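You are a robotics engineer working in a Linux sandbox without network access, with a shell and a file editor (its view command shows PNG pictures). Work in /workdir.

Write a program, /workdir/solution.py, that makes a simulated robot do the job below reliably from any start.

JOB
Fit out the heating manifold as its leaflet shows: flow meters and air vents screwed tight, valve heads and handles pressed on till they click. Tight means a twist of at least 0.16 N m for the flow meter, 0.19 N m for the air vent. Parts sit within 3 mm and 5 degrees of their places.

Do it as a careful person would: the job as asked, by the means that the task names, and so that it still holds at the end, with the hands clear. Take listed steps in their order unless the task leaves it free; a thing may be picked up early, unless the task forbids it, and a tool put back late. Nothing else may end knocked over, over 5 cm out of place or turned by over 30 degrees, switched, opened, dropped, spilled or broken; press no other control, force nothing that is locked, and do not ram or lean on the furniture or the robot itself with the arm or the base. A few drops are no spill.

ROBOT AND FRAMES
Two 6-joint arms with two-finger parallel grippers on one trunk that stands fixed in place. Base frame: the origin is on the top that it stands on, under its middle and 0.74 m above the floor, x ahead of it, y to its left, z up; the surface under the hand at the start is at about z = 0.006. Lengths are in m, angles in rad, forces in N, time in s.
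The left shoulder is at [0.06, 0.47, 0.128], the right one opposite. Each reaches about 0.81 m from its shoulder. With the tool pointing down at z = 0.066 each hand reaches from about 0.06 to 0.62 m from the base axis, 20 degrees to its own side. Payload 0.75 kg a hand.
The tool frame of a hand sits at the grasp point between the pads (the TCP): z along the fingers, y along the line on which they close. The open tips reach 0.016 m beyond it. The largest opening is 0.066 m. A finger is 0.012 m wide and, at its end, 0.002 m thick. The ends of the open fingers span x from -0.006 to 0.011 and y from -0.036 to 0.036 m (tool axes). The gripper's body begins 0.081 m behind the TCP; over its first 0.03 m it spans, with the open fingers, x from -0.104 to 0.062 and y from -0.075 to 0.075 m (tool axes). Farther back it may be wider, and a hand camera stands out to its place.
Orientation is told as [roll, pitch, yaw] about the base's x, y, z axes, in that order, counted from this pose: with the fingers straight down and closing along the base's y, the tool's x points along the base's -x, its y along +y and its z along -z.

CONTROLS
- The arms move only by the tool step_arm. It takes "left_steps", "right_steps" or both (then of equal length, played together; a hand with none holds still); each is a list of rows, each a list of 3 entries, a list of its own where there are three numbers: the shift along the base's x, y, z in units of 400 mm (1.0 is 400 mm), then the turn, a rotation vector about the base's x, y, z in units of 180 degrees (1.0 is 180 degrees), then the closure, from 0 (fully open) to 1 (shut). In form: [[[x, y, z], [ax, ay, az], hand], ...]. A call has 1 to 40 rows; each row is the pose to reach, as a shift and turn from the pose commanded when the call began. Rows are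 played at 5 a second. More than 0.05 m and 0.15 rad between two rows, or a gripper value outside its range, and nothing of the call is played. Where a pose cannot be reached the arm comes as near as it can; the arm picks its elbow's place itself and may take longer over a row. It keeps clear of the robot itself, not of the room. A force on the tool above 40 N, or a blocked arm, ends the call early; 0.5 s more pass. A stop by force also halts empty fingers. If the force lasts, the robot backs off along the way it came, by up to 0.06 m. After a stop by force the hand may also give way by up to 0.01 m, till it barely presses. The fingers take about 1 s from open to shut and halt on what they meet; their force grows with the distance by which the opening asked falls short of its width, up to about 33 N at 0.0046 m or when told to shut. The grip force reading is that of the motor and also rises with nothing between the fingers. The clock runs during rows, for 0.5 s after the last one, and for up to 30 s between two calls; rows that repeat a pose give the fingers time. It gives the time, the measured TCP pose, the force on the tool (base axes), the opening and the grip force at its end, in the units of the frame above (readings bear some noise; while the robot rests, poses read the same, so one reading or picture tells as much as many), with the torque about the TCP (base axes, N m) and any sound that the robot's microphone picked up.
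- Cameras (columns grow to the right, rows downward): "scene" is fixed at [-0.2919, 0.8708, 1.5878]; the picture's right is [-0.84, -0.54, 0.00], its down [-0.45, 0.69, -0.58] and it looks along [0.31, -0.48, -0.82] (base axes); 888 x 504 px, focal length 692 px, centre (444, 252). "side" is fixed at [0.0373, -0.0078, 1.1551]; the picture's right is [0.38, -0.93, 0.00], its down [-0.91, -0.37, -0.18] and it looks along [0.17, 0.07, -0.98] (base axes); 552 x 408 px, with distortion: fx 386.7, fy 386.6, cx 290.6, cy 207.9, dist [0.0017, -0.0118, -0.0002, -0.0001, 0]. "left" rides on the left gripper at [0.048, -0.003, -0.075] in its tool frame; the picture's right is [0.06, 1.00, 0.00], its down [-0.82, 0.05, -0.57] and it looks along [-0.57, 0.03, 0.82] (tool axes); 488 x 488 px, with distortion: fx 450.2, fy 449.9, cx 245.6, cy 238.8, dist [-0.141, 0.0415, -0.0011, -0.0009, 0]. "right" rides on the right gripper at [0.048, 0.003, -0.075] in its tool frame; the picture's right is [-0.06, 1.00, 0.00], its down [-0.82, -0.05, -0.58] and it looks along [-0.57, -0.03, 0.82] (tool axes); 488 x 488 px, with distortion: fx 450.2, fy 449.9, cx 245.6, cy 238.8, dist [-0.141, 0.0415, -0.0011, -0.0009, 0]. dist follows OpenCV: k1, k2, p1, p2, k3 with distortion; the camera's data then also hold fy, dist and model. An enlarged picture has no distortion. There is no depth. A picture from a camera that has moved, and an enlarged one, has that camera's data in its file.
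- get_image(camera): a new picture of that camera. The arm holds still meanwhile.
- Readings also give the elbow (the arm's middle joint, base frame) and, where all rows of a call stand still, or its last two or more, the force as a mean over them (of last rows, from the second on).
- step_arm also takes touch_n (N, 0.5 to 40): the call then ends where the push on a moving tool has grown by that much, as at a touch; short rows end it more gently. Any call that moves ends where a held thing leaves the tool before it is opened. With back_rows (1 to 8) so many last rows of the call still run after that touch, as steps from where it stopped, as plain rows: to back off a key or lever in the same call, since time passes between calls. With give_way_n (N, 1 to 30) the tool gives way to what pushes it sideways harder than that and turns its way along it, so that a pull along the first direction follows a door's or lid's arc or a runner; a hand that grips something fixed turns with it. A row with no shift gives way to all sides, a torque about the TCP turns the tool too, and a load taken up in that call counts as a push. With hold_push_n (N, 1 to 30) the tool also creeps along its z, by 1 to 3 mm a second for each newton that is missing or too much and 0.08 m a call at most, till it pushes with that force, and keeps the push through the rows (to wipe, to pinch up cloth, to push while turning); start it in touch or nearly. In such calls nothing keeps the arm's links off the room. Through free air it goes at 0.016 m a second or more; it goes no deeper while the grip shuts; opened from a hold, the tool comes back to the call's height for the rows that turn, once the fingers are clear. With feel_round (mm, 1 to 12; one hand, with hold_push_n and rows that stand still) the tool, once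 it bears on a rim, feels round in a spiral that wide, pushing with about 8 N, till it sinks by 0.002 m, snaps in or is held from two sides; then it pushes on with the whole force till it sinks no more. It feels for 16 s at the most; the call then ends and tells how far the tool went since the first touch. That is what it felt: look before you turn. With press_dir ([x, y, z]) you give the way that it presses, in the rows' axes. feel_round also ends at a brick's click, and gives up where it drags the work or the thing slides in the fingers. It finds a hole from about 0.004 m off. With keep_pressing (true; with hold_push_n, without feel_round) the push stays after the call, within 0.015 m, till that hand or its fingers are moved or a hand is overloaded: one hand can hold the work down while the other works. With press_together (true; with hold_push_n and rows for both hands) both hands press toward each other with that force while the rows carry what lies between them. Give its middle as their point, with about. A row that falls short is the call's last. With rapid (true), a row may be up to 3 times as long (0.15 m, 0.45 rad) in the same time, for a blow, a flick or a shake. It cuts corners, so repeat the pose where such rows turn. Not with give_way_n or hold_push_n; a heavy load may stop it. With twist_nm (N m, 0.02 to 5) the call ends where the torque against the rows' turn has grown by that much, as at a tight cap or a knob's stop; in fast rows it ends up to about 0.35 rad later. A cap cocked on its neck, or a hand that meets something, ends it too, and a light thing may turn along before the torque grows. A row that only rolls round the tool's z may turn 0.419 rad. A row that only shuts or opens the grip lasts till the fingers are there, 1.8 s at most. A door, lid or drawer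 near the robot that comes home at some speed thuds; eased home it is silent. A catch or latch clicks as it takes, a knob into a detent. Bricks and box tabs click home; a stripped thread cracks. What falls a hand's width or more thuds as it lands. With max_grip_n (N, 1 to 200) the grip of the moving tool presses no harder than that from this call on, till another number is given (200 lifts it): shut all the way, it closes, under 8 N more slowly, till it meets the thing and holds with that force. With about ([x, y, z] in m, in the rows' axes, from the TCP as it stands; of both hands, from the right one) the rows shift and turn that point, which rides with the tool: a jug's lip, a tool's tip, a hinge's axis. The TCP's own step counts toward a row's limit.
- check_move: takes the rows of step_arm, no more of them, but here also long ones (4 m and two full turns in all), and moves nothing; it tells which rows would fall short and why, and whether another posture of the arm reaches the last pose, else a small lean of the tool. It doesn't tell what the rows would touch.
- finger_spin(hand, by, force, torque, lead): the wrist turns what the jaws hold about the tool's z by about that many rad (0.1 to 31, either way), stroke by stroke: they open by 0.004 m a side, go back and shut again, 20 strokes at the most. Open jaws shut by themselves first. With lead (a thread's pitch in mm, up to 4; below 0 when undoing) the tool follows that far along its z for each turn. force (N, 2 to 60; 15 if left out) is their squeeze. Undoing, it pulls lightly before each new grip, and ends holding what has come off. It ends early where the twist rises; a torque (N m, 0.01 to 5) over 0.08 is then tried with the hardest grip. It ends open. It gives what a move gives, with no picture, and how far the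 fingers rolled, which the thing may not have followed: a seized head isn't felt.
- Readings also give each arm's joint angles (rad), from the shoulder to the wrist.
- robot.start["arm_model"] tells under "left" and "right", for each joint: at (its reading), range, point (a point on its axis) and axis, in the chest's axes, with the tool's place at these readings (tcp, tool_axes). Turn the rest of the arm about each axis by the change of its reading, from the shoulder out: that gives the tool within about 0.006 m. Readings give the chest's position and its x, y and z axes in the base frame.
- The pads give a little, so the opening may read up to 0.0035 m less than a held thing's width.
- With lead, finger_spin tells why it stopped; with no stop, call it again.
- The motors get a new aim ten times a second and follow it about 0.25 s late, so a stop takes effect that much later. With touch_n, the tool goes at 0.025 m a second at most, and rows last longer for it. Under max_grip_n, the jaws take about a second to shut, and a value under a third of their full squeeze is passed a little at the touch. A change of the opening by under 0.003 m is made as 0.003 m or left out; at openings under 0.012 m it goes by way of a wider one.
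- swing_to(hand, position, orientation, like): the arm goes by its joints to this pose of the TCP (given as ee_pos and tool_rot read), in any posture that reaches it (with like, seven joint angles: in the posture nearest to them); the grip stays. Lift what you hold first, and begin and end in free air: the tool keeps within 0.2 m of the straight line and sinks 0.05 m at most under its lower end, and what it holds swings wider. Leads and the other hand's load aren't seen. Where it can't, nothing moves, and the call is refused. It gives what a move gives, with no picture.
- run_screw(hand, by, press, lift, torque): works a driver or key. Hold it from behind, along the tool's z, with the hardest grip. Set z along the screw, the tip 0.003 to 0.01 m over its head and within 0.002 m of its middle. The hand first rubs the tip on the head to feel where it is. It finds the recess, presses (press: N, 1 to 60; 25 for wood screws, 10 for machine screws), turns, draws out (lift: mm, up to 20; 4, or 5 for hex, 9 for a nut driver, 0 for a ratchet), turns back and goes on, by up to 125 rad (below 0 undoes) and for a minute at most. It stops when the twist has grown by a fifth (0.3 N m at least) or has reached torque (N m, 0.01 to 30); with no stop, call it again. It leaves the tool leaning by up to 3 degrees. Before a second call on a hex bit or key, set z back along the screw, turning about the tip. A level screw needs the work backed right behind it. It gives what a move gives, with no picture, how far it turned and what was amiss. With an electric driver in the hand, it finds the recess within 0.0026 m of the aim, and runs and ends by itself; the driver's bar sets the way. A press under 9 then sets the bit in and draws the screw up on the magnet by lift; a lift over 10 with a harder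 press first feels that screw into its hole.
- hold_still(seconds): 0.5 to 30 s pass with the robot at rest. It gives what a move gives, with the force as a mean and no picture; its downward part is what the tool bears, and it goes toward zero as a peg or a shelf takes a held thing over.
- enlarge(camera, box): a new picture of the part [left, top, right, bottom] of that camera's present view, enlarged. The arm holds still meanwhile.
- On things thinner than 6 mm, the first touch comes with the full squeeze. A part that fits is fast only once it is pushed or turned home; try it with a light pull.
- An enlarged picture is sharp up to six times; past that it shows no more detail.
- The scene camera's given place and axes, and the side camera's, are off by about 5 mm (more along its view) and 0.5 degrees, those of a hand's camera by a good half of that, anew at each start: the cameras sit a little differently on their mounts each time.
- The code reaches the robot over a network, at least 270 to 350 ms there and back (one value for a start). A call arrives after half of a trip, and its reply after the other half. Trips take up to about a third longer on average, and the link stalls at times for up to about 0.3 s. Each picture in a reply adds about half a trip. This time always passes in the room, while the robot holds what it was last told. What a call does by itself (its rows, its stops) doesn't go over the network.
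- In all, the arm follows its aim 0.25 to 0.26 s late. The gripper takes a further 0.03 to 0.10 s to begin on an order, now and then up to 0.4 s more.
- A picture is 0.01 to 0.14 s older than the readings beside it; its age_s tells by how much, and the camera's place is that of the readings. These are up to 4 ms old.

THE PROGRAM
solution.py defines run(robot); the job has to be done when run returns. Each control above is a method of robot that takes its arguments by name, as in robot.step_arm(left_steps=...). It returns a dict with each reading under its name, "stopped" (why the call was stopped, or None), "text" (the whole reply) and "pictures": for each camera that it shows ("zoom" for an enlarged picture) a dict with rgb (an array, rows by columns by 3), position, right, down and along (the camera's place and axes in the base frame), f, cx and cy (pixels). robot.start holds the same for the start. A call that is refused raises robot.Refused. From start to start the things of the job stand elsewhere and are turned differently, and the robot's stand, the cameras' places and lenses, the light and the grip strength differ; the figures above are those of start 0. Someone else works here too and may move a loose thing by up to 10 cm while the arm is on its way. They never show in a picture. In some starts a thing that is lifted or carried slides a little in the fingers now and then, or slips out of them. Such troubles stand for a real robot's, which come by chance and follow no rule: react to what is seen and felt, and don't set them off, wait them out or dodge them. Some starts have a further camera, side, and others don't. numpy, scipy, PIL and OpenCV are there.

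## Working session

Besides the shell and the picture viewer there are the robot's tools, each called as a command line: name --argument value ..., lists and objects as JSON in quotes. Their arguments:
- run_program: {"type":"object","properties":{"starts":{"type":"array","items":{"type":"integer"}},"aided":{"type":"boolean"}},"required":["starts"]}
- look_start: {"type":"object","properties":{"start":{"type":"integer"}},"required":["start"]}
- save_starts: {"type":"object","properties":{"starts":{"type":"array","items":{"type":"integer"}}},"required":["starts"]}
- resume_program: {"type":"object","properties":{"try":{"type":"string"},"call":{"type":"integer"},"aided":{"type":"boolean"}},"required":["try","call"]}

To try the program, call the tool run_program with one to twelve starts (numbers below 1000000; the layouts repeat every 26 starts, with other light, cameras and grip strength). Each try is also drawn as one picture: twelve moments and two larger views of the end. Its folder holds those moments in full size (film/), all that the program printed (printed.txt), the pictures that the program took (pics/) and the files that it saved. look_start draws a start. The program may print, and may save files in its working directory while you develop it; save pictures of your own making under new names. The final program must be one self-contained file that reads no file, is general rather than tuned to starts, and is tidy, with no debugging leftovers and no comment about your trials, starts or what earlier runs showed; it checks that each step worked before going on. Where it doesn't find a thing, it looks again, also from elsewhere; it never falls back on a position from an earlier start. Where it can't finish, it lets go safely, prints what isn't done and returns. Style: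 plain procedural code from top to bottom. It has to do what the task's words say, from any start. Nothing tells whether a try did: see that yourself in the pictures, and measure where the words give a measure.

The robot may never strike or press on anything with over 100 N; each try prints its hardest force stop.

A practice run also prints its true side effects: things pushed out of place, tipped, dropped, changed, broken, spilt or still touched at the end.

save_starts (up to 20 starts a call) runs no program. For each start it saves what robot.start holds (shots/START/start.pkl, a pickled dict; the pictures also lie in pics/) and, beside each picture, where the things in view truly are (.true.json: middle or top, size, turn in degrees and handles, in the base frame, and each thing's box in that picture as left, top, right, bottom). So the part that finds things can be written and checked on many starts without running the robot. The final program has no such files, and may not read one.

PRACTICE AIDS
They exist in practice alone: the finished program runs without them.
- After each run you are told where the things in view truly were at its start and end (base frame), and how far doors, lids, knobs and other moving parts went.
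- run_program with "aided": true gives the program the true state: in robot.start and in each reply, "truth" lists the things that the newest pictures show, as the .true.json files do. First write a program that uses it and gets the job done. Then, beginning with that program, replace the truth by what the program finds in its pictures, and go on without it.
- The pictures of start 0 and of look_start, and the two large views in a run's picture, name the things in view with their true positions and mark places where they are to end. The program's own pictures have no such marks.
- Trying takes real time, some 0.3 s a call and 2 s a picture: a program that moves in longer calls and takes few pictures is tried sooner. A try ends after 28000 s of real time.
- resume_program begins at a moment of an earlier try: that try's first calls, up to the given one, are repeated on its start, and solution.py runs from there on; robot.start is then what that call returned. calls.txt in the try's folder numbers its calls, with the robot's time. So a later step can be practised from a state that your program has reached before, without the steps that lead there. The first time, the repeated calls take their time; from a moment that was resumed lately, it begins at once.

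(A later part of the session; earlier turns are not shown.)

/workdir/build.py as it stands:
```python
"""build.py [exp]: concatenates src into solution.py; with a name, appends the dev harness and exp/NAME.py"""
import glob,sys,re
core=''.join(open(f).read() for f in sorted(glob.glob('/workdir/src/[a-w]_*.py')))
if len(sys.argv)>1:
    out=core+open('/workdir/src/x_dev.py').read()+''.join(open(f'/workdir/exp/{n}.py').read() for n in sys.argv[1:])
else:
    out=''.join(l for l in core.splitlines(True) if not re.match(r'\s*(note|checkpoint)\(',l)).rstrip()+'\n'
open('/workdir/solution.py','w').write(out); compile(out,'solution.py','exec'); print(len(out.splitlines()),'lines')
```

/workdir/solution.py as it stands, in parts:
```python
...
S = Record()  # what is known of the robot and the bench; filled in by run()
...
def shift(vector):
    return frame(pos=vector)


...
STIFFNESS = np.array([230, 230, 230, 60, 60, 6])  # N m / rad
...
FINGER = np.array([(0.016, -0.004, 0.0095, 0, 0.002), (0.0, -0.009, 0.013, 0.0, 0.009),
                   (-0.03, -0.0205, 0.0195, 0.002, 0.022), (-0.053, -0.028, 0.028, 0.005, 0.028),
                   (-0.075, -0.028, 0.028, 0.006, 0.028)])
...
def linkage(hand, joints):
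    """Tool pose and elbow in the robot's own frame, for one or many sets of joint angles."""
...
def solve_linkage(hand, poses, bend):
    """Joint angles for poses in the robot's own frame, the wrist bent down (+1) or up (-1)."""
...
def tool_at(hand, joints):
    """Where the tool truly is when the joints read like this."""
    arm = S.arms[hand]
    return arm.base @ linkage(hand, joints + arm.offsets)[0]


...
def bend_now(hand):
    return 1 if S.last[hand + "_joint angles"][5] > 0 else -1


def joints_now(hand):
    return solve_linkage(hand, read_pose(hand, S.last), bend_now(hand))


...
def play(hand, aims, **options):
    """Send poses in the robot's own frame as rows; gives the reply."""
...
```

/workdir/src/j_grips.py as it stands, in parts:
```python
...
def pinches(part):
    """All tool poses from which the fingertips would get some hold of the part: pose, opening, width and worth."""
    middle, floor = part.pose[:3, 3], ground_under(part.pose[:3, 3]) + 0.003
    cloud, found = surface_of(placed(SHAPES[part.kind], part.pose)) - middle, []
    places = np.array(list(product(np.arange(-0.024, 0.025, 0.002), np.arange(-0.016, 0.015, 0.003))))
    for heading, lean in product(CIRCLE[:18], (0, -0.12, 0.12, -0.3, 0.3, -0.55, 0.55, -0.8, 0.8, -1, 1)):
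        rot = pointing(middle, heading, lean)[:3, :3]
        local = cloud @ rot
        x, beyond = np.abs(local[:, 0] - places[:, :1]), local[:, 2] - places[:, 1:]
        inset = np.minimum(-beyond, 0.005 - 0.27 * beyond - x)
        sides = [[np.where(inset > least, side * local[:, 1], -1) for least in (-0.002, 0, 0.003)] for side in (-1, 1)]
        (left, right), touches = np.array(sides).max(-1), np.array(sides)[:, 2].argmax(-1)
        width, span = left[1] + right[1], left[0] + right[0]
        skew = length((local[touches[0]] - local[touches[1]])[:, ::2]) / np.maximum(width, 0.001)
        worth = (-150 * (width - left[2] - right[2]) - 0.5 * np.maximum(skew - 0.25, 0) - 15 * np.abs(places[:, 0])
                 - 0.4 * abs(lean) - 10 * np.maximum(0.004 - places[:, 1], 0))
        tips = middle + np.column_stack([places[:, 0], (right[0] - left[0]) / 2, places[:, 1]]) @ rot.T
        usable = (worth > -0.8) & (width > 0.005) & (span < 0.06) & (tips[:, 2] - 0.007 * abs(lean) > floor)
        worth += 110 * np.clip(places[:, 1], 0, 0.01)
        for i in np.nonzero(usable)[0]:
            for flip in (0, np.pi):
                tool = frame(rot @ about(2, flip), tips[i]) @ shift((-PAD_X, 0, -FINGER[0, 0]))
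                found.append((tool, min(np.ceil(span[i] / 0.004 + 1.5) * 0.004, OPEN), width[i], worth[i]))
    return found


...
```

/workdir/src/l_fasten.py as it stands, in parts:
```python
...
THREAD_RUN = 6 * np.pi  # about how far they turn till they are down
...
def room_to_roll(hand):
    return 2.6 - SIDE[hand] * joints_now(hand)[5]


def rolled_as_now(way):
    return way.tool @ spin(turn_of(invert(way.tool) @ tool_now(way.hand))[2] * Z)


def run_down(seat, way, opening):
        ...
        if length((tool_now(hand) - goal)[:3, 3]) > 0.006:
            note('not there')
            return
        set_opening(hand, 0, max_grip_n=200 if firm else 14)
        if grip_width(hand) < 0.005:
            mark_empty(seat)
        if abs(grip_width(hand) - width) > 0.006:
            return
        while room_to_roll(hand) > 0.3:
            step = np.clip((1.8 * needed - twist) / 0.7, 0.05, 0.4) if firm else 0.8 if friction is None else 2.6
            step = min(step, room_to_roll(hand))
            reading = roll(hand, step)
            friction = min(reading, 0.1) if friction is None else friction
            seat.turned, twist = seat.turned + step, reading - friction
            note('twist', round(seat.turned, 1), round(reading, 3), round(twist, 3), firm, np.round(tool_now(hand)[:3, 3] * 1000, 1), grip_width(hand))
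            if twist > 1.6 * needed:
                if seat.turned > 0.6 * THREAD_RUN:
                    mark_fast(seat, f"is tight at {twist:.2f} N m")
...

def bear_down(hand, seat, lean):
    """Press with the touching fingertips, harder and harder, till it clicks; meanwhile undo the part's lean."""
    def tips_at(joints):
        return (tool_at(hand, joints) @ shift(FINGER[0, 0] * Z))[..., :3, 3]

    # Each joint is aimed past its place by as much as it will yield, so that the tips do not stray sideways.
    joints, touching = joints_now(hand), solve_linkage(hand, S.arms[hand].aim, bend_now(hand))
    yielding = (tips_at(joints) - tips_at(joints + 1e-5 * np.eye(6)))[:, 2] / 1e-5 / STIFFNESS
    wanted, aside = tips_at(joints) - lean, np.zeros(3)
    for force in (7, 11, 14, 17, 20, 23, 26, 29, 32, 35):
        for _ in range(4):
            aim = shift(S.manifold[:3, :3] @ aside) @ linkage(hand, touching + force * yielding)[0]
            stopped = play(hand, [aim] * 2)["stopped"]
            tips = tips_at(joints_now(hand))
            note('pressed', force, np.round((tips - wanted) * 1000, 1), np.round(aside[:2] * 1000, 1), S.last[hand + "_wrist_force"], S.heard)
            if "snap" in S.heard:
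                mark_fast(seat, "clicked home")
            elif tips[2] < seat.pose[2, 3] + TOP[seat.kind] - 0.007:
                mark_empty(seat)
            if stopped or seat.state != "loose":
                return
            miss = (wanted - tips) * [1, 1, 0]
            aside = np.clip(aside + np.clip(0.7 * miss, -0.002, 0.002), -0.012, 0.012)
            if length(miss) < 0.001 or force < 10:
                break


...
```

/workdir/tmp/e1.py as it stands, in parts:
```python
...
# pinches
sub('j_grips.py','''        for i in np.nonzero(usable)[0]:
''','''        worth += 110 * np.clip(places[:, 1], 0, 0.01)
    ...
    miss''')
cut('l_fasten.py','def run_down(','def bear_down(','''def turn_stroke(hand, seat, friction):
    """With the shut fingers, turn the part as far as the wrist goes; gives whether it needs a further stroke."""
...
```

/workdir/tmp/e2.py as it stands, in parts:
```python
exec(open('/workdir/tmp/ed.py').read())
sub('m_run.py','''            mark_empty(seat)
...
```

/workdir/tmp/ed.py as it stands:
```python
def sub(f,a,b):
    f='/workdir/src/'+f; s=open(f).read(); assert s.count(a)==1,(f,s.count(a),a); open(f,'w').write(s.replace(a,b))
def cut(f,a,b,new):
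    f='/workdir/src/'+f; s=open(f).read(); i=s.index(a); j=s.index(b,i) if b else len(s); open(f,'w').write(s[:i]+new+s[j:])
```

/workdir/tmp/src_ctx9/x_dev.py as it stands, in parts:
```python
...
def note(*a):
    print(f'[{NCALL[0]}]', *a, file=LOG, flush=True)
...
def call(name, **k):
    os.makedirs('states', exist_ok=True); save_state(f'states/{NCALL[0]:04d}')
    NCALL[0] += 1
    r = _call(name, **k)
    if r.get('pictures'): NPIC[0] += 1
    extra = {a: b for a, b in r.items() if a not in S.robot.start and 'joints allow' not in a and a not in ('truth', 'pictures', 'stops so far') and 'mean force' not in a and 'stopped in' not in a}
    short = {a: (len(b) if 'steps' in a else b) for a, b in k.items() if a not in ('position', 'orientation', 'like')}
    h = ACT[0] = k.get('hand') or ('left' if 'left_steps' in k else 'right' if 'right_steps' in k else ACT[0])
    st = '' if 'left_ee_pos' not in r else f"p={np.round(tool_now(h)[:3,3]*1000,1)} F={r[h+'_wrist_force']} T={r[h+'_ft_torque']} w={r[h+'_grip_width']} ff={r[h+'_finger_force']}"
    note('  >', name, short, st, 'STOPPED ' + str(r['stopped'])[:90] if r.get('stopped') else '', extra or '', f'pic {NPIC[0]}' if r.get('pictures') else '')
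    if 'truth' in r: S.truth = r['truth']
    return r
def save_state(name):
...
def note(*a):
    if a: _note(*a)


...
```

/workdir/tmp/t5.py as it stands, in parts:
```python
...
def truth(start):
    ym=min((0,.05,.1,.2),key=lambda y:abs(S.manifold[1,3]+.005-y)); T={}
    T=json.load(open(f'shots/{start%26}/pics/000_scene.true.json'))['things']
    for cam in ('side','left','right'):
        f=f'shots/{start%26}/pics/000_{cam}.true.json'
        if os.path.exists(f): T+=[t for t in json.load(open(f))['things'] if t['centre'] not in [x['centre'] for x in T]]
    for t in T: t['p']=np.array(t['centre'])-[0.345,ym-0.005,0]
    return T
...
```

View /workdir/tmp/a.png

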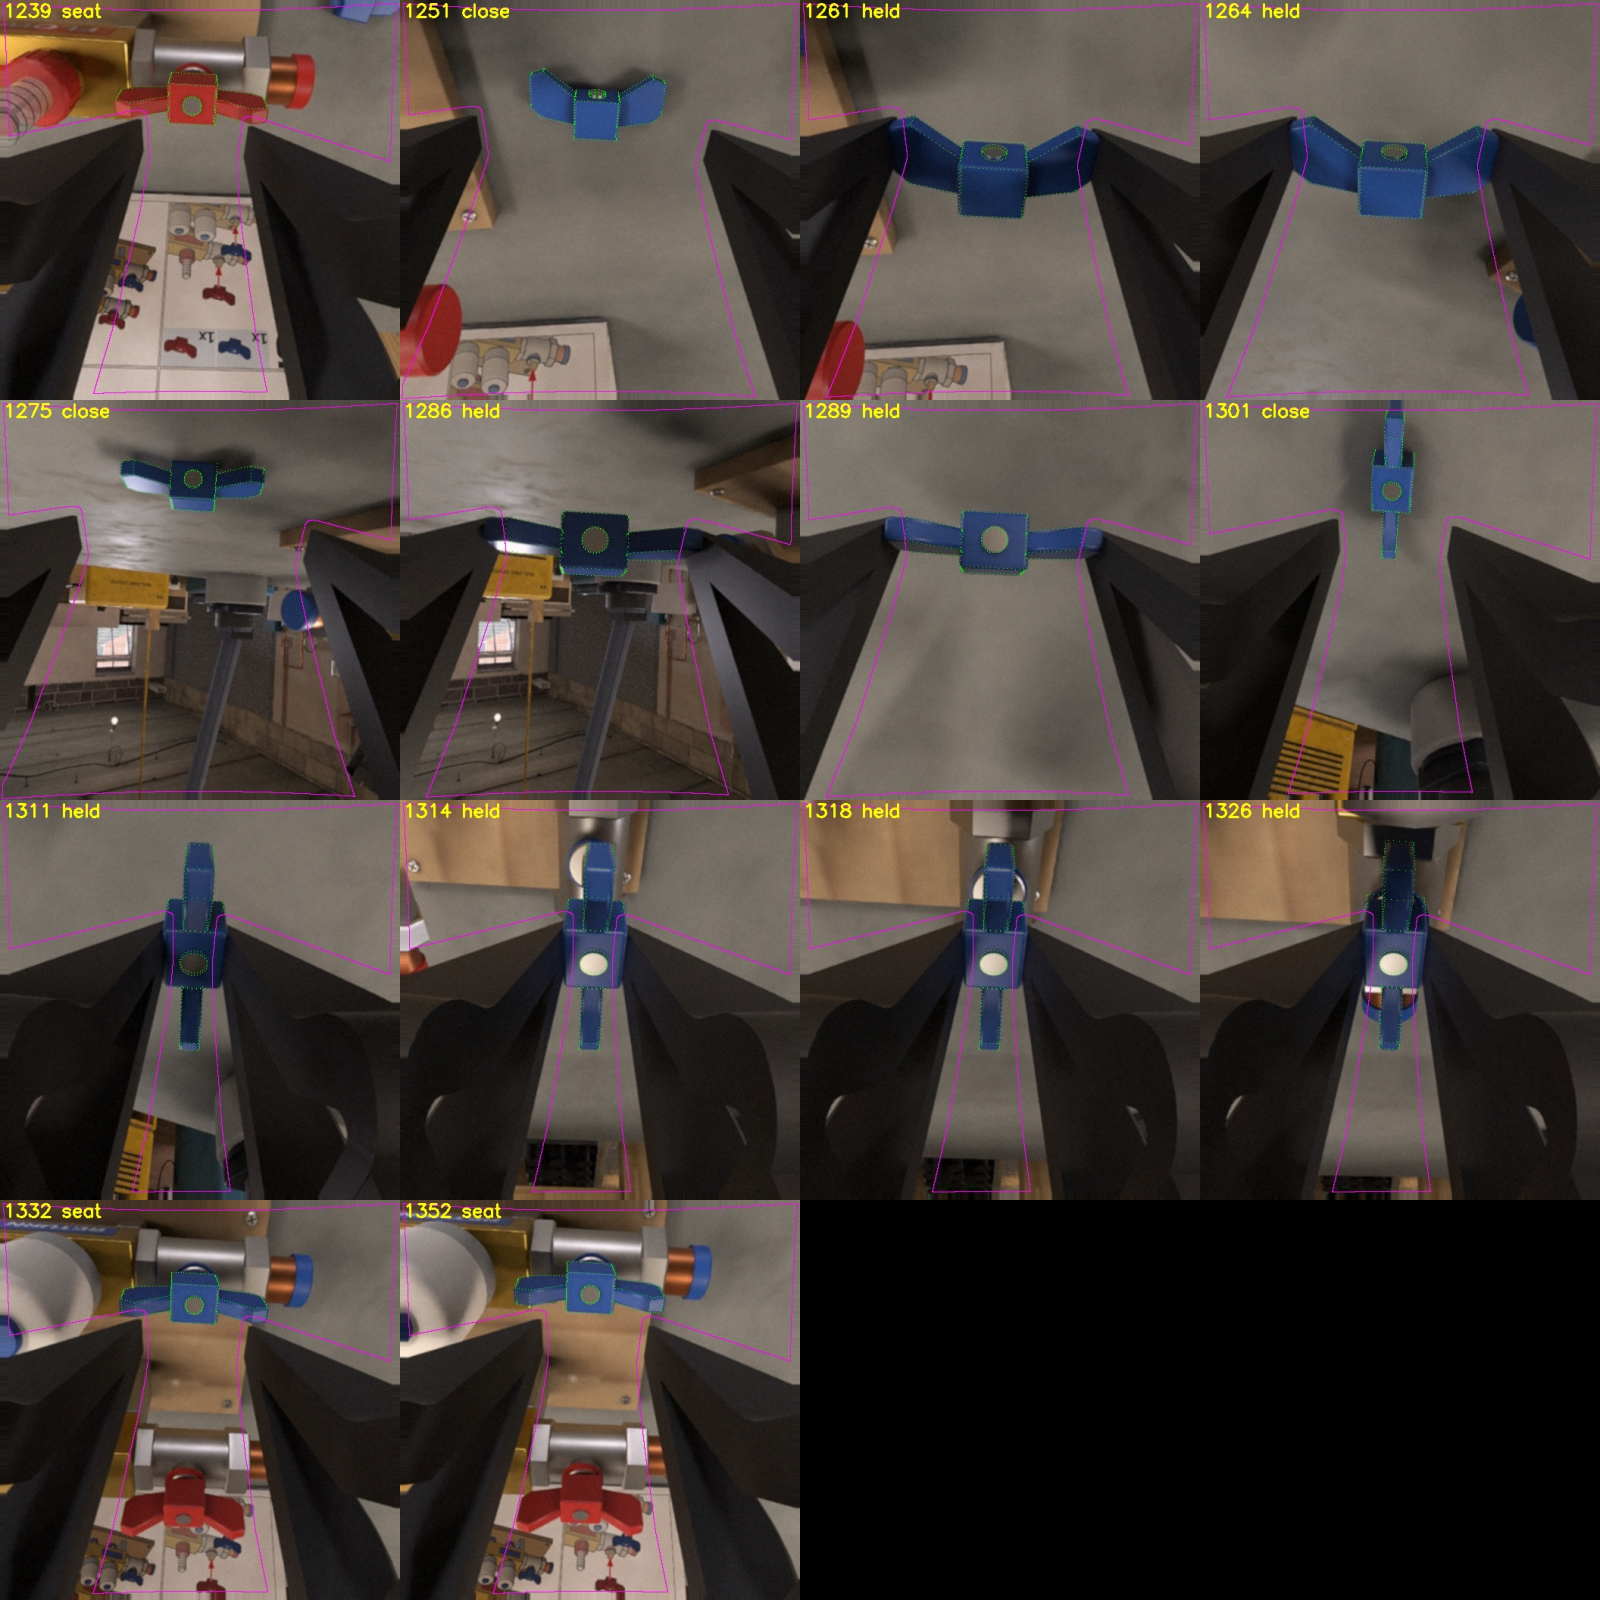

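```bash
cd /workdir && cat > tmp/p11.py <<'EOF'
import glob,re,sys,numpy as np
num=lambda s:[float(x) for x in re.findall(r'-?\d+\.?\d*(?:e-?\d+)?',s)]
R=[]
for f in sorted(glob.glob('/workdir/runs/0*/log.txt')):
    run=f.split('/')[-2]
    if run<sys.argv[1]: continue
    on=[];rest=None;top=None;pr=[];ab=None;tch=None
    for l in open(f):
        c=l[1:l.find(']')]; b=l[l.find(']')+2:]
        if b.startswith('to seat'): on=[];pr=[]
        if b.startswith('on seat'): on.append(num(b))
        if b.startswith('rests'): rest=num(b)
        if b.startswith('above'): ab=num(b)
        if b.startswith('touch'): tch=num(b)
        if b.startswith('pressed'): pr.append(num(b))
        if b.startswith('SEAT') and 'handle' in b and len(on)>=2:
            R.append(ab[:2]+tch+rest+on[-2][2:]+on[-1][2:]+pr[-1][1:6]); 
            if abs(on[-1][5])>float(sys.argv[2]): print(run,c,b[5:8],'above',ab[:2],'touch',tch,'rest',rest,'before',on[-2][2:],'after',on[-1][2:],'press',pr[-1][:6])
R=np.array(R); np.set_printoptions(precision=2,suppress=True,linewidth=200)
print(len(R)); print(R.mean(0)); print(R.std(0))
print('after rx pct',np.percentile(R[:,19],[0,2,10,50,90,98,100]),'ry',np.percentile(R[:,20],[0,2,10,50,90,98,100]),'rz',np.percentile(R[:,21],[0,2,10,50,90,98,100]))
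print('before rx pct',np.percentile(R[:,13],[0,2,10,50,90,98,100]))
print(np.corrcoef(R.T)[19]); print(np.corrcoef(R.T)[13])
EOF
python3 tmp/p11.py 038 1.9
```

```text
040_start57 1219 red above [-0.6, -0.5] touch [0.2, -2.7, 10.3] rest [0.4, -0.2, -0.1, 0.0, -1.6] before [1.4, -0.6, -1.7, -0.1, -1.7, 0.7] after [0.3, -0.0, -0.3, 2.2, -0.4, 1.6] press [26.0, -0.2, -0.2, -1.5, 0.2, -0.6]
040_start57 1326 blu above [-0.2, -0.5] touch [-0.5, -0.0, 8.2] rest [0.1, 1.0, -2.2, -1.9, -0.7] before [0.6, -0.8, 0.3, -1.2, -0.0, 2.1] after [0.4, -1.0, 0.5, -4.4, -0.7, 0.7] press [26.0, -0.2, 0.0, -1.7, 0.2, 0.5]
040_start69 1143 blu above [0.2, 0.2] touch [1.1, -1.2, 8.2] rest [-0.4, 0.7, -1.2, 0.8, -0.6] before [0.4, -0.4, -0.2, -1.3, -0.7, 0.1] after [0.6, -0.4, -1.4, -2.2, -0.7, -0.2] press [26.0, 1.0, -0.0, -1.6, -4.2, 2.0]
043_start101 1230 blu above [0.2, 0.0] touch [-0.4, -0.4, 4.8] rest [-0.4, -1.0, -0.2, -1.5, 0.4] before [1.2, -0.8, -1.5, -4.8, -0.0, 0.2] after [0.6, -0.8, -1.2, -2.6, -1.4, 0.1] press [26.0, -0.8, -0.1, -1.2, 3.6, 0.4]
043_start81 1234 blu above [-0.4, 0.0] touch [-1.6, -2.9, 8.9] rest [0.3, -0.1, -0.3, -0.8, -0.6] before [0.2, -0.5, 1.5, 1.3, -0.9, 0.7] after [1.8, -0.5, -3.5, -3.3, 1.0, -1.0] press [26.0, -0.4, 0.3, -1.1, 0.6, -0.5]
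046_start2003 2596 blu above [0.2, -0.3] touch [1.8, -1.1, 9.0] rest [0.0, 0.4, -1.0, -0.7, 0.2] before [1.0, -0.2, -0.4, -0.8, -1.2, -0.4] after [1.1, -0.5, -1.4, -2.3, -0.8, -0.6] press [26.0, -0.2, -0.9, -1.5, 0.1, 0.8]
047_start2003 1270 blu above [-0.9, 0.1] touch [0.4, -1.4, -0.9] rest [0.3, -1.2, -1.0, 0.0, -1.8] before [1.2, -0.4, 0.2, -1.4, -1.2, -1.0] after [1.1, -0.4, -1.4, -2.6, -0.3, -0.9] press [26.0, 0.4, -0.3, -1.7, 0.3, 0.1]
047_start3001 1370 blu above [0.2, -0.3] touch [0.6, -1.6, 8.2] rest [0.4, -0.8, 0.1, 1.0, 2.0] before [0.7, -0.5, 0.2, -1.0, -0.7, -1.0] after [0.8, -0.4, -1.8, -2.3, -0.5, -1.1] press [23.0, 0.3, 0.2, -1.4, -1.1, -0.3]
047_start3006 1331 red above [-0.2, 0.0] touch [0.3, -1.3, 0.4] rest [0.3, -1.5, 0.6, -0.0, 0.9] before [0.8, -0.7, -0.4, -0.9, -1.4, -0.6] after [0.4, -0.1, -1.3, 3.0, -1.0, 0.8] press [26.0, -0.0, 0.2, -1.3, 0.3, -0.9]
047_start4009 1496 blu above [-0.3, 0.2] touch [0.3, -1.5, 8.1] rest [0.0, 0.2, 0.1, 0.1, 1.0] before [0.8, -0.5, 0.7, -2.0, -0.4, -0.8] after [0.5, -0.3, -0.7, -2.1, -0.2, -0.6] press [26.0, 0.3, -0.5, -1.7, -1.0, 1.9]
047_start4011 1153 red above [0.5, -0.0] touch [1.4, -0.7, 7.6] rest [0.6, -1.6, -1.8, -1.4, 5.5] before [1.2, -0.2, -1.0, -0.8, -1.0, 0.4] after [0.9, -0.7, -1.9, -2.0, -1.0, 0.0] press [26.0, 0.3, -0.3, -1.1, -1.1, 0.3]
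047_start59 1352 blu above [0.1, -0.5] touch [0.1, 0.2, -0.9] rest [0.2, -1.7, 1.2, -0.0, 3.3] before [0.8, -0.8, -0.2, -3.5, -1.2, -1.0] after [0.6, -0.7, -1.4, -4.2, -1.1, -1.4] press [26.0, 0.5, -0.0, -1.2, -2.2, 0.7]Traceback (most recent call last):
  File "/workdir/tmp/p11.py", line 19, in <module>
    R=np.array(R); np.set_printoptions(precision=2,suppress=True,linewidth=200)
ValueError: setting an array element with a sequence. The requested array has an inhomogeneous shape after 1 dimensions. The detected shape was (84,) + inhomogeneous part.
```

```bash
cd /workdir && sed -i 's/R.append(ab\[:2\]+tch+rest+on\[-2\]\[2:\]+on\[-1\]\[2:\]+pr\[-1\]\[1:6\]); /row=ab[:2]+tch+rest+on[-2][2:]+on[-1][2:]+pr[-1][1:6]; R+=[row] if len(row)==27 else []/' tmp/p11.py && python3 tmp/p11.py 038 9; ls shots/3000/pics; python3 -c "
import json;d=json.load(open('shots/3000/pics/000_scene.true.json'));print(json.dumps(d)[:1500])"; ls runs/047_start59 runs/047_start59/film; cat dev/cont.py exp/cont.py
```

```text
80
[ 0.05 -0.02  0.16 -0.42  5.09  0.02 -0.61 -0.45 -0.45  0.77  0.73 -0.48 -0.04 -0.59 -0.85  0.    0.66 -0.43 -1.17 -0.47 -0.94 -0.    0.06  0.01 -1.39 -0.3   0.01]
[0.41 0.36 0.86 0.85 4.38 0.36 0.76 0.77 0.74 1.29 0.38 0.26 0.56 1.31 0.4  0.75 0.32 0.24 0.69 1.46 0.47 0.76 0.37 0.31 0.29 1.44 1.03]
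after rx pct [-4.4  -3.68 -2.11 -0.5   1.41  2.03  3.  ] ry [-1.7  -1.54 -1.4  -1.   -0.4   0.53  1.  ] rz [-2.   -1.53 -0.81  0.    0.8   1.68  2.2 ]
before rx pct [-4.8  -3.38 -2.1  -0.65  1.2   1.74  2.1 ]
[-0.17 -0.04 -0.01  0.2   0.09 -0.04  0.06  0.17 -0.04 -0.1  -0.07  0.07 -0.04  0.42 -0.07  0.23 -0.2   0.47  0.19  1.   -0.09  0.62 -0.01 -0.04 -0.   -0.03 -0.03]
[-0.02 -0.11  0.02  0.15  0.2  -0.01  0.16  0.04 -0.13 -0.27 -0.08  0.24  0.28  1.    0.05  0.46  0.09  0.06 -0.    0.42  0.07  0.14 -0.04  0.03  0.11 -0.05 -0.07]
000_left.json
000_left.png
000_left.true.json
000_right.json
000_right.png
000_right.true.json
000_scene.json
000_scene.png
000_scene.true.json
000_side.json
000_side.png
000_side.true.json
{"time_s": 0.0, "things": [{"name": "flow meter", "centre": [0.134, -0.083, 0.013], "size": [0.026, 0.026, 0.078], "yaw": -102.0, "tilt": 90, "foot_top_z": [0.0, 0.026], "box": [391, 335, 407, 376]}, {"name": "flow meter", "centre": [0.256, 0.079, 0.016], "size": [0.026, 0.026, 0.078], "yaw": -148.0, "tilt": 78, "foot_top_z": [-0.008, 0.04], "box": [405, 257, 443, 272]}, {"name": "flow meter", "centre": [0.513, -0.174, 0.013], "size": [0.026, 0.026, 0.078], "yaw": 171.0, "tilt": 90, "foot_top_z": [0.0, 0.026], "box": [583, 310, 623, 327]}, {"name": "flow meter", "centre": [0.216, -0.073, 0.013], "size": [0.026, 0.026, 0.078], "yaw": 68.0, "tilt": 90, "foot_top_z": [0.0, 0.026], "box": [430, 314, 445, 353]}, {"name": "air vent", "centre": [0.47, 0.115, 0.016], "size": [0.034, 0.034, 0.066], "yaw": 18.0, "tilt": 88, "foot_top_z": [-0.005, 0.037], "box": [497, 204, 525, 227]}, {"name": "air vent", "centre": [0.338, 0.078, 0.028], "size": [0.034, 0.034, 0.066], "yaw": 165.0, "tilt": 88, "foot_top_z": [0.007, 0.049], "box": [453, 233, 470, 263]}, {"name": "valve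 head", "centre": [0.255, 0.411, 0.02], "size": [0.04, 0.04, 0.055], "yaw": 42.0, "tilt": 90, "foot_top_z": [0.0, 0.04], "box": [352, 139, 378, 167]}, {"name": "valve head", "centre": [0.181, 0.212, 0.02], "size": [0.04, 0.04, 0.055], "yaw": -7.0, "tilt": 90, "foot_top_z": [0.0, 0.04], "box": [351, 215, 380, 239]}, {"name": "valve head", "centre": [0.155, 0.332, 0.02], "size": [0.04, 0.04, 0.055], "yaw": -62.0, "tilt": 90, 
runs/047_start59:
calls.txt
film
film.png
log.txt
pics
printed.txt
solution.py
spy
states
views

runs/047_start59/film:
00_0s.png
01_47s.png
02_103s.png
03_240s.png
04_380s.png
05_580s.png
06_841s.png
07_1042s.png
08_1288s.png
09_1685s.png
10_2076s.png
11_2523s.png
"""cont.py RUN CALL: builds a solution that goes on from a 'next' checkpoint"""
import sys,glob,subprocess
run=glob.glob(f'/workdir/runs/{sys.argv[1]}*')[0]
open('/workdir/exp/cont.py','w').write(f'''def wake(robot):
    load_state(robot,'{run}/states/{int(sys.argv[2]):04d}.pkl')
    for seat,pose in zip(S.seats,sum(HOMES.values(),[])): seat.pose=pose
def get_bearings(): return True
{'' if len(sys.argv)>3 else 'def clear_ahead(): pass'}
''')
subprocess.run(['python3','/workdir/build.py','cont']); print(run)
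def wake(robot):
    load_state(robot,'/workdir/runs/040_start73/states/0591.pkl')
    for seat,pose in zip(S.seats,sum(HOMES.values(),[])): seat.pose=pose
def get_bearings(): return True
def clear_ahead(): pass
```

```bash
cd /workdir && cat > tmp/e3.py <<'EOF'
exec(open('/workdir/tmp/ed.py').read())
sub('j_grips.py','''        worth += 110 * np.clip(places[:, 1], 0, 0.01)
''','''        worth += 110 * np.clip(places[:, 1], 0, 0.01) * np.maximum(1 - (places[:, 0] / 0.012) ** 2, 0)
''')
sub('l_fasten.py','''def rolled_as_now(way):''','''def tips_at(hand, joints):
    return (tool_at(hand, joints) @ shift(FINGER[0, 0] * Z))[..., :3, 3]


def pushing_aims(hand, forces):
    """Aims with which the fingertips push down with these forces.

    Each joint is aimed past its place by as much as it will yield, so that the tips do not stray sideways.
    """
    joints, aimed = joints_now(hand), solve_linkage(hand, S.arms[hand].aim, bend_now(hand))
    yielding = (tips_at(hand, joints) - tips_at(hand, joints + 1e-5 * np.eye(6)))[:, 2] / 1e-5 / STIFFNESS
    return list(linkage(hand, aimed + np.outer(forces, yielding))[0])


def rolled_as_now(way):''')
sub('l_fasten.py','''            return
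        while room_to_roll(hand) > 0.3:''','''            return
        if seat.turned < 0.4 * THREAD_RUN:
            play(hand, pushing_aims(hand, [4]))
        while room_to_roll(hand) > 0.3:''')
cut('l_fasten.py','def bear_down(','            note(\'pressed\'','''def bear_down(hand, seat, lean):
    """Press with the touching fingertips, harder and harder, till it clicks; meanwhile undo the part's lean."""
    wanted, aside, forces = tips_at(hand, joints_now(hand)) - lean, np.zeros(3), (7, *range(11, 36, 3))
    for force, aim in zip(forces, pushing_aims(hand, forces)):
        for _ in range(4):
            stopped = play(hand, [shift(S.manifold[:3, :3] @ aside) @ aim] * 2)["stopped"]
            tips = tips_at(hand, joints_now(hand))
''')
sub('x_dev.py','''    if 'truth' in r: S.truth = r['truth']
''','''    if r.get('truth') and r.get('pictures'):
        S.truth = r['truth']
        things = S.truth['things'] if isinstance(S.truth, dict) else S.truth
        up = [(t['name'][-4:], t['centre'], t.get('tilt', 0)) for t in things if 'centre' in t and t['name'][:5] in ('flow ', 'air v', 'valve') and t['centre'][2] > 0.08]
        if up: note('truth', *up)
''')
EOF
python3 tmp/e3.py; python3 build.py && python3 dev/lint.py | head -3; awk 'length>120' solution.py; python3 build.py full; sed -n '/^def bear_down/,/^def press_home/p' src/l_fasten.py
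```

```text
2083 lines
unused top ['run'] twice []
default surface_of step never given
default finger_points count never given
2191 lines
def bear_down(hand, seat, lean):
    """Press with the touching fingertips, harder and harder, till it clicks; meanwhile undo the part's lean."""
    wanted, aside, forces = tips_at(hand, joints_now(hand)) - lean, np.zeros(3), (7, *range(11, 36, 3))
    for force, aim in zip(forces, pushing_aims(hand, forces)):
        for _ in range(4):
            stopped = play(hand, [shift(S.manifold[:3, :3] @ aside) @ aim] * 2)["stopped"]
            tips = tips_at(hand, joints_now(hand))
            note('pressed', force, np.round((tips - wanted) * 1000, 1), np.round(aside[:2] * 1000, 1), S.last[hand + "_wrist_force"], S.heard)
            if "snap" in S.heard:
                mark_fast(seat, "clicked home")
            elif tips[2] < seat.pose[2, 3] + TOP[seat.kind] - 0.007:
                mark_empty(seat)
            if stopped or seat.state != "loose":
                return
            miss = (wanted - tips) * [1, 1, 0]
            aside = np.clip(aside + np.clip(0.7 * miss, -0.002, 0.002), -0.012, 0.012)
            if length(miss) < 0.001 or force < 10:
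                break


def press_home(seat):
```

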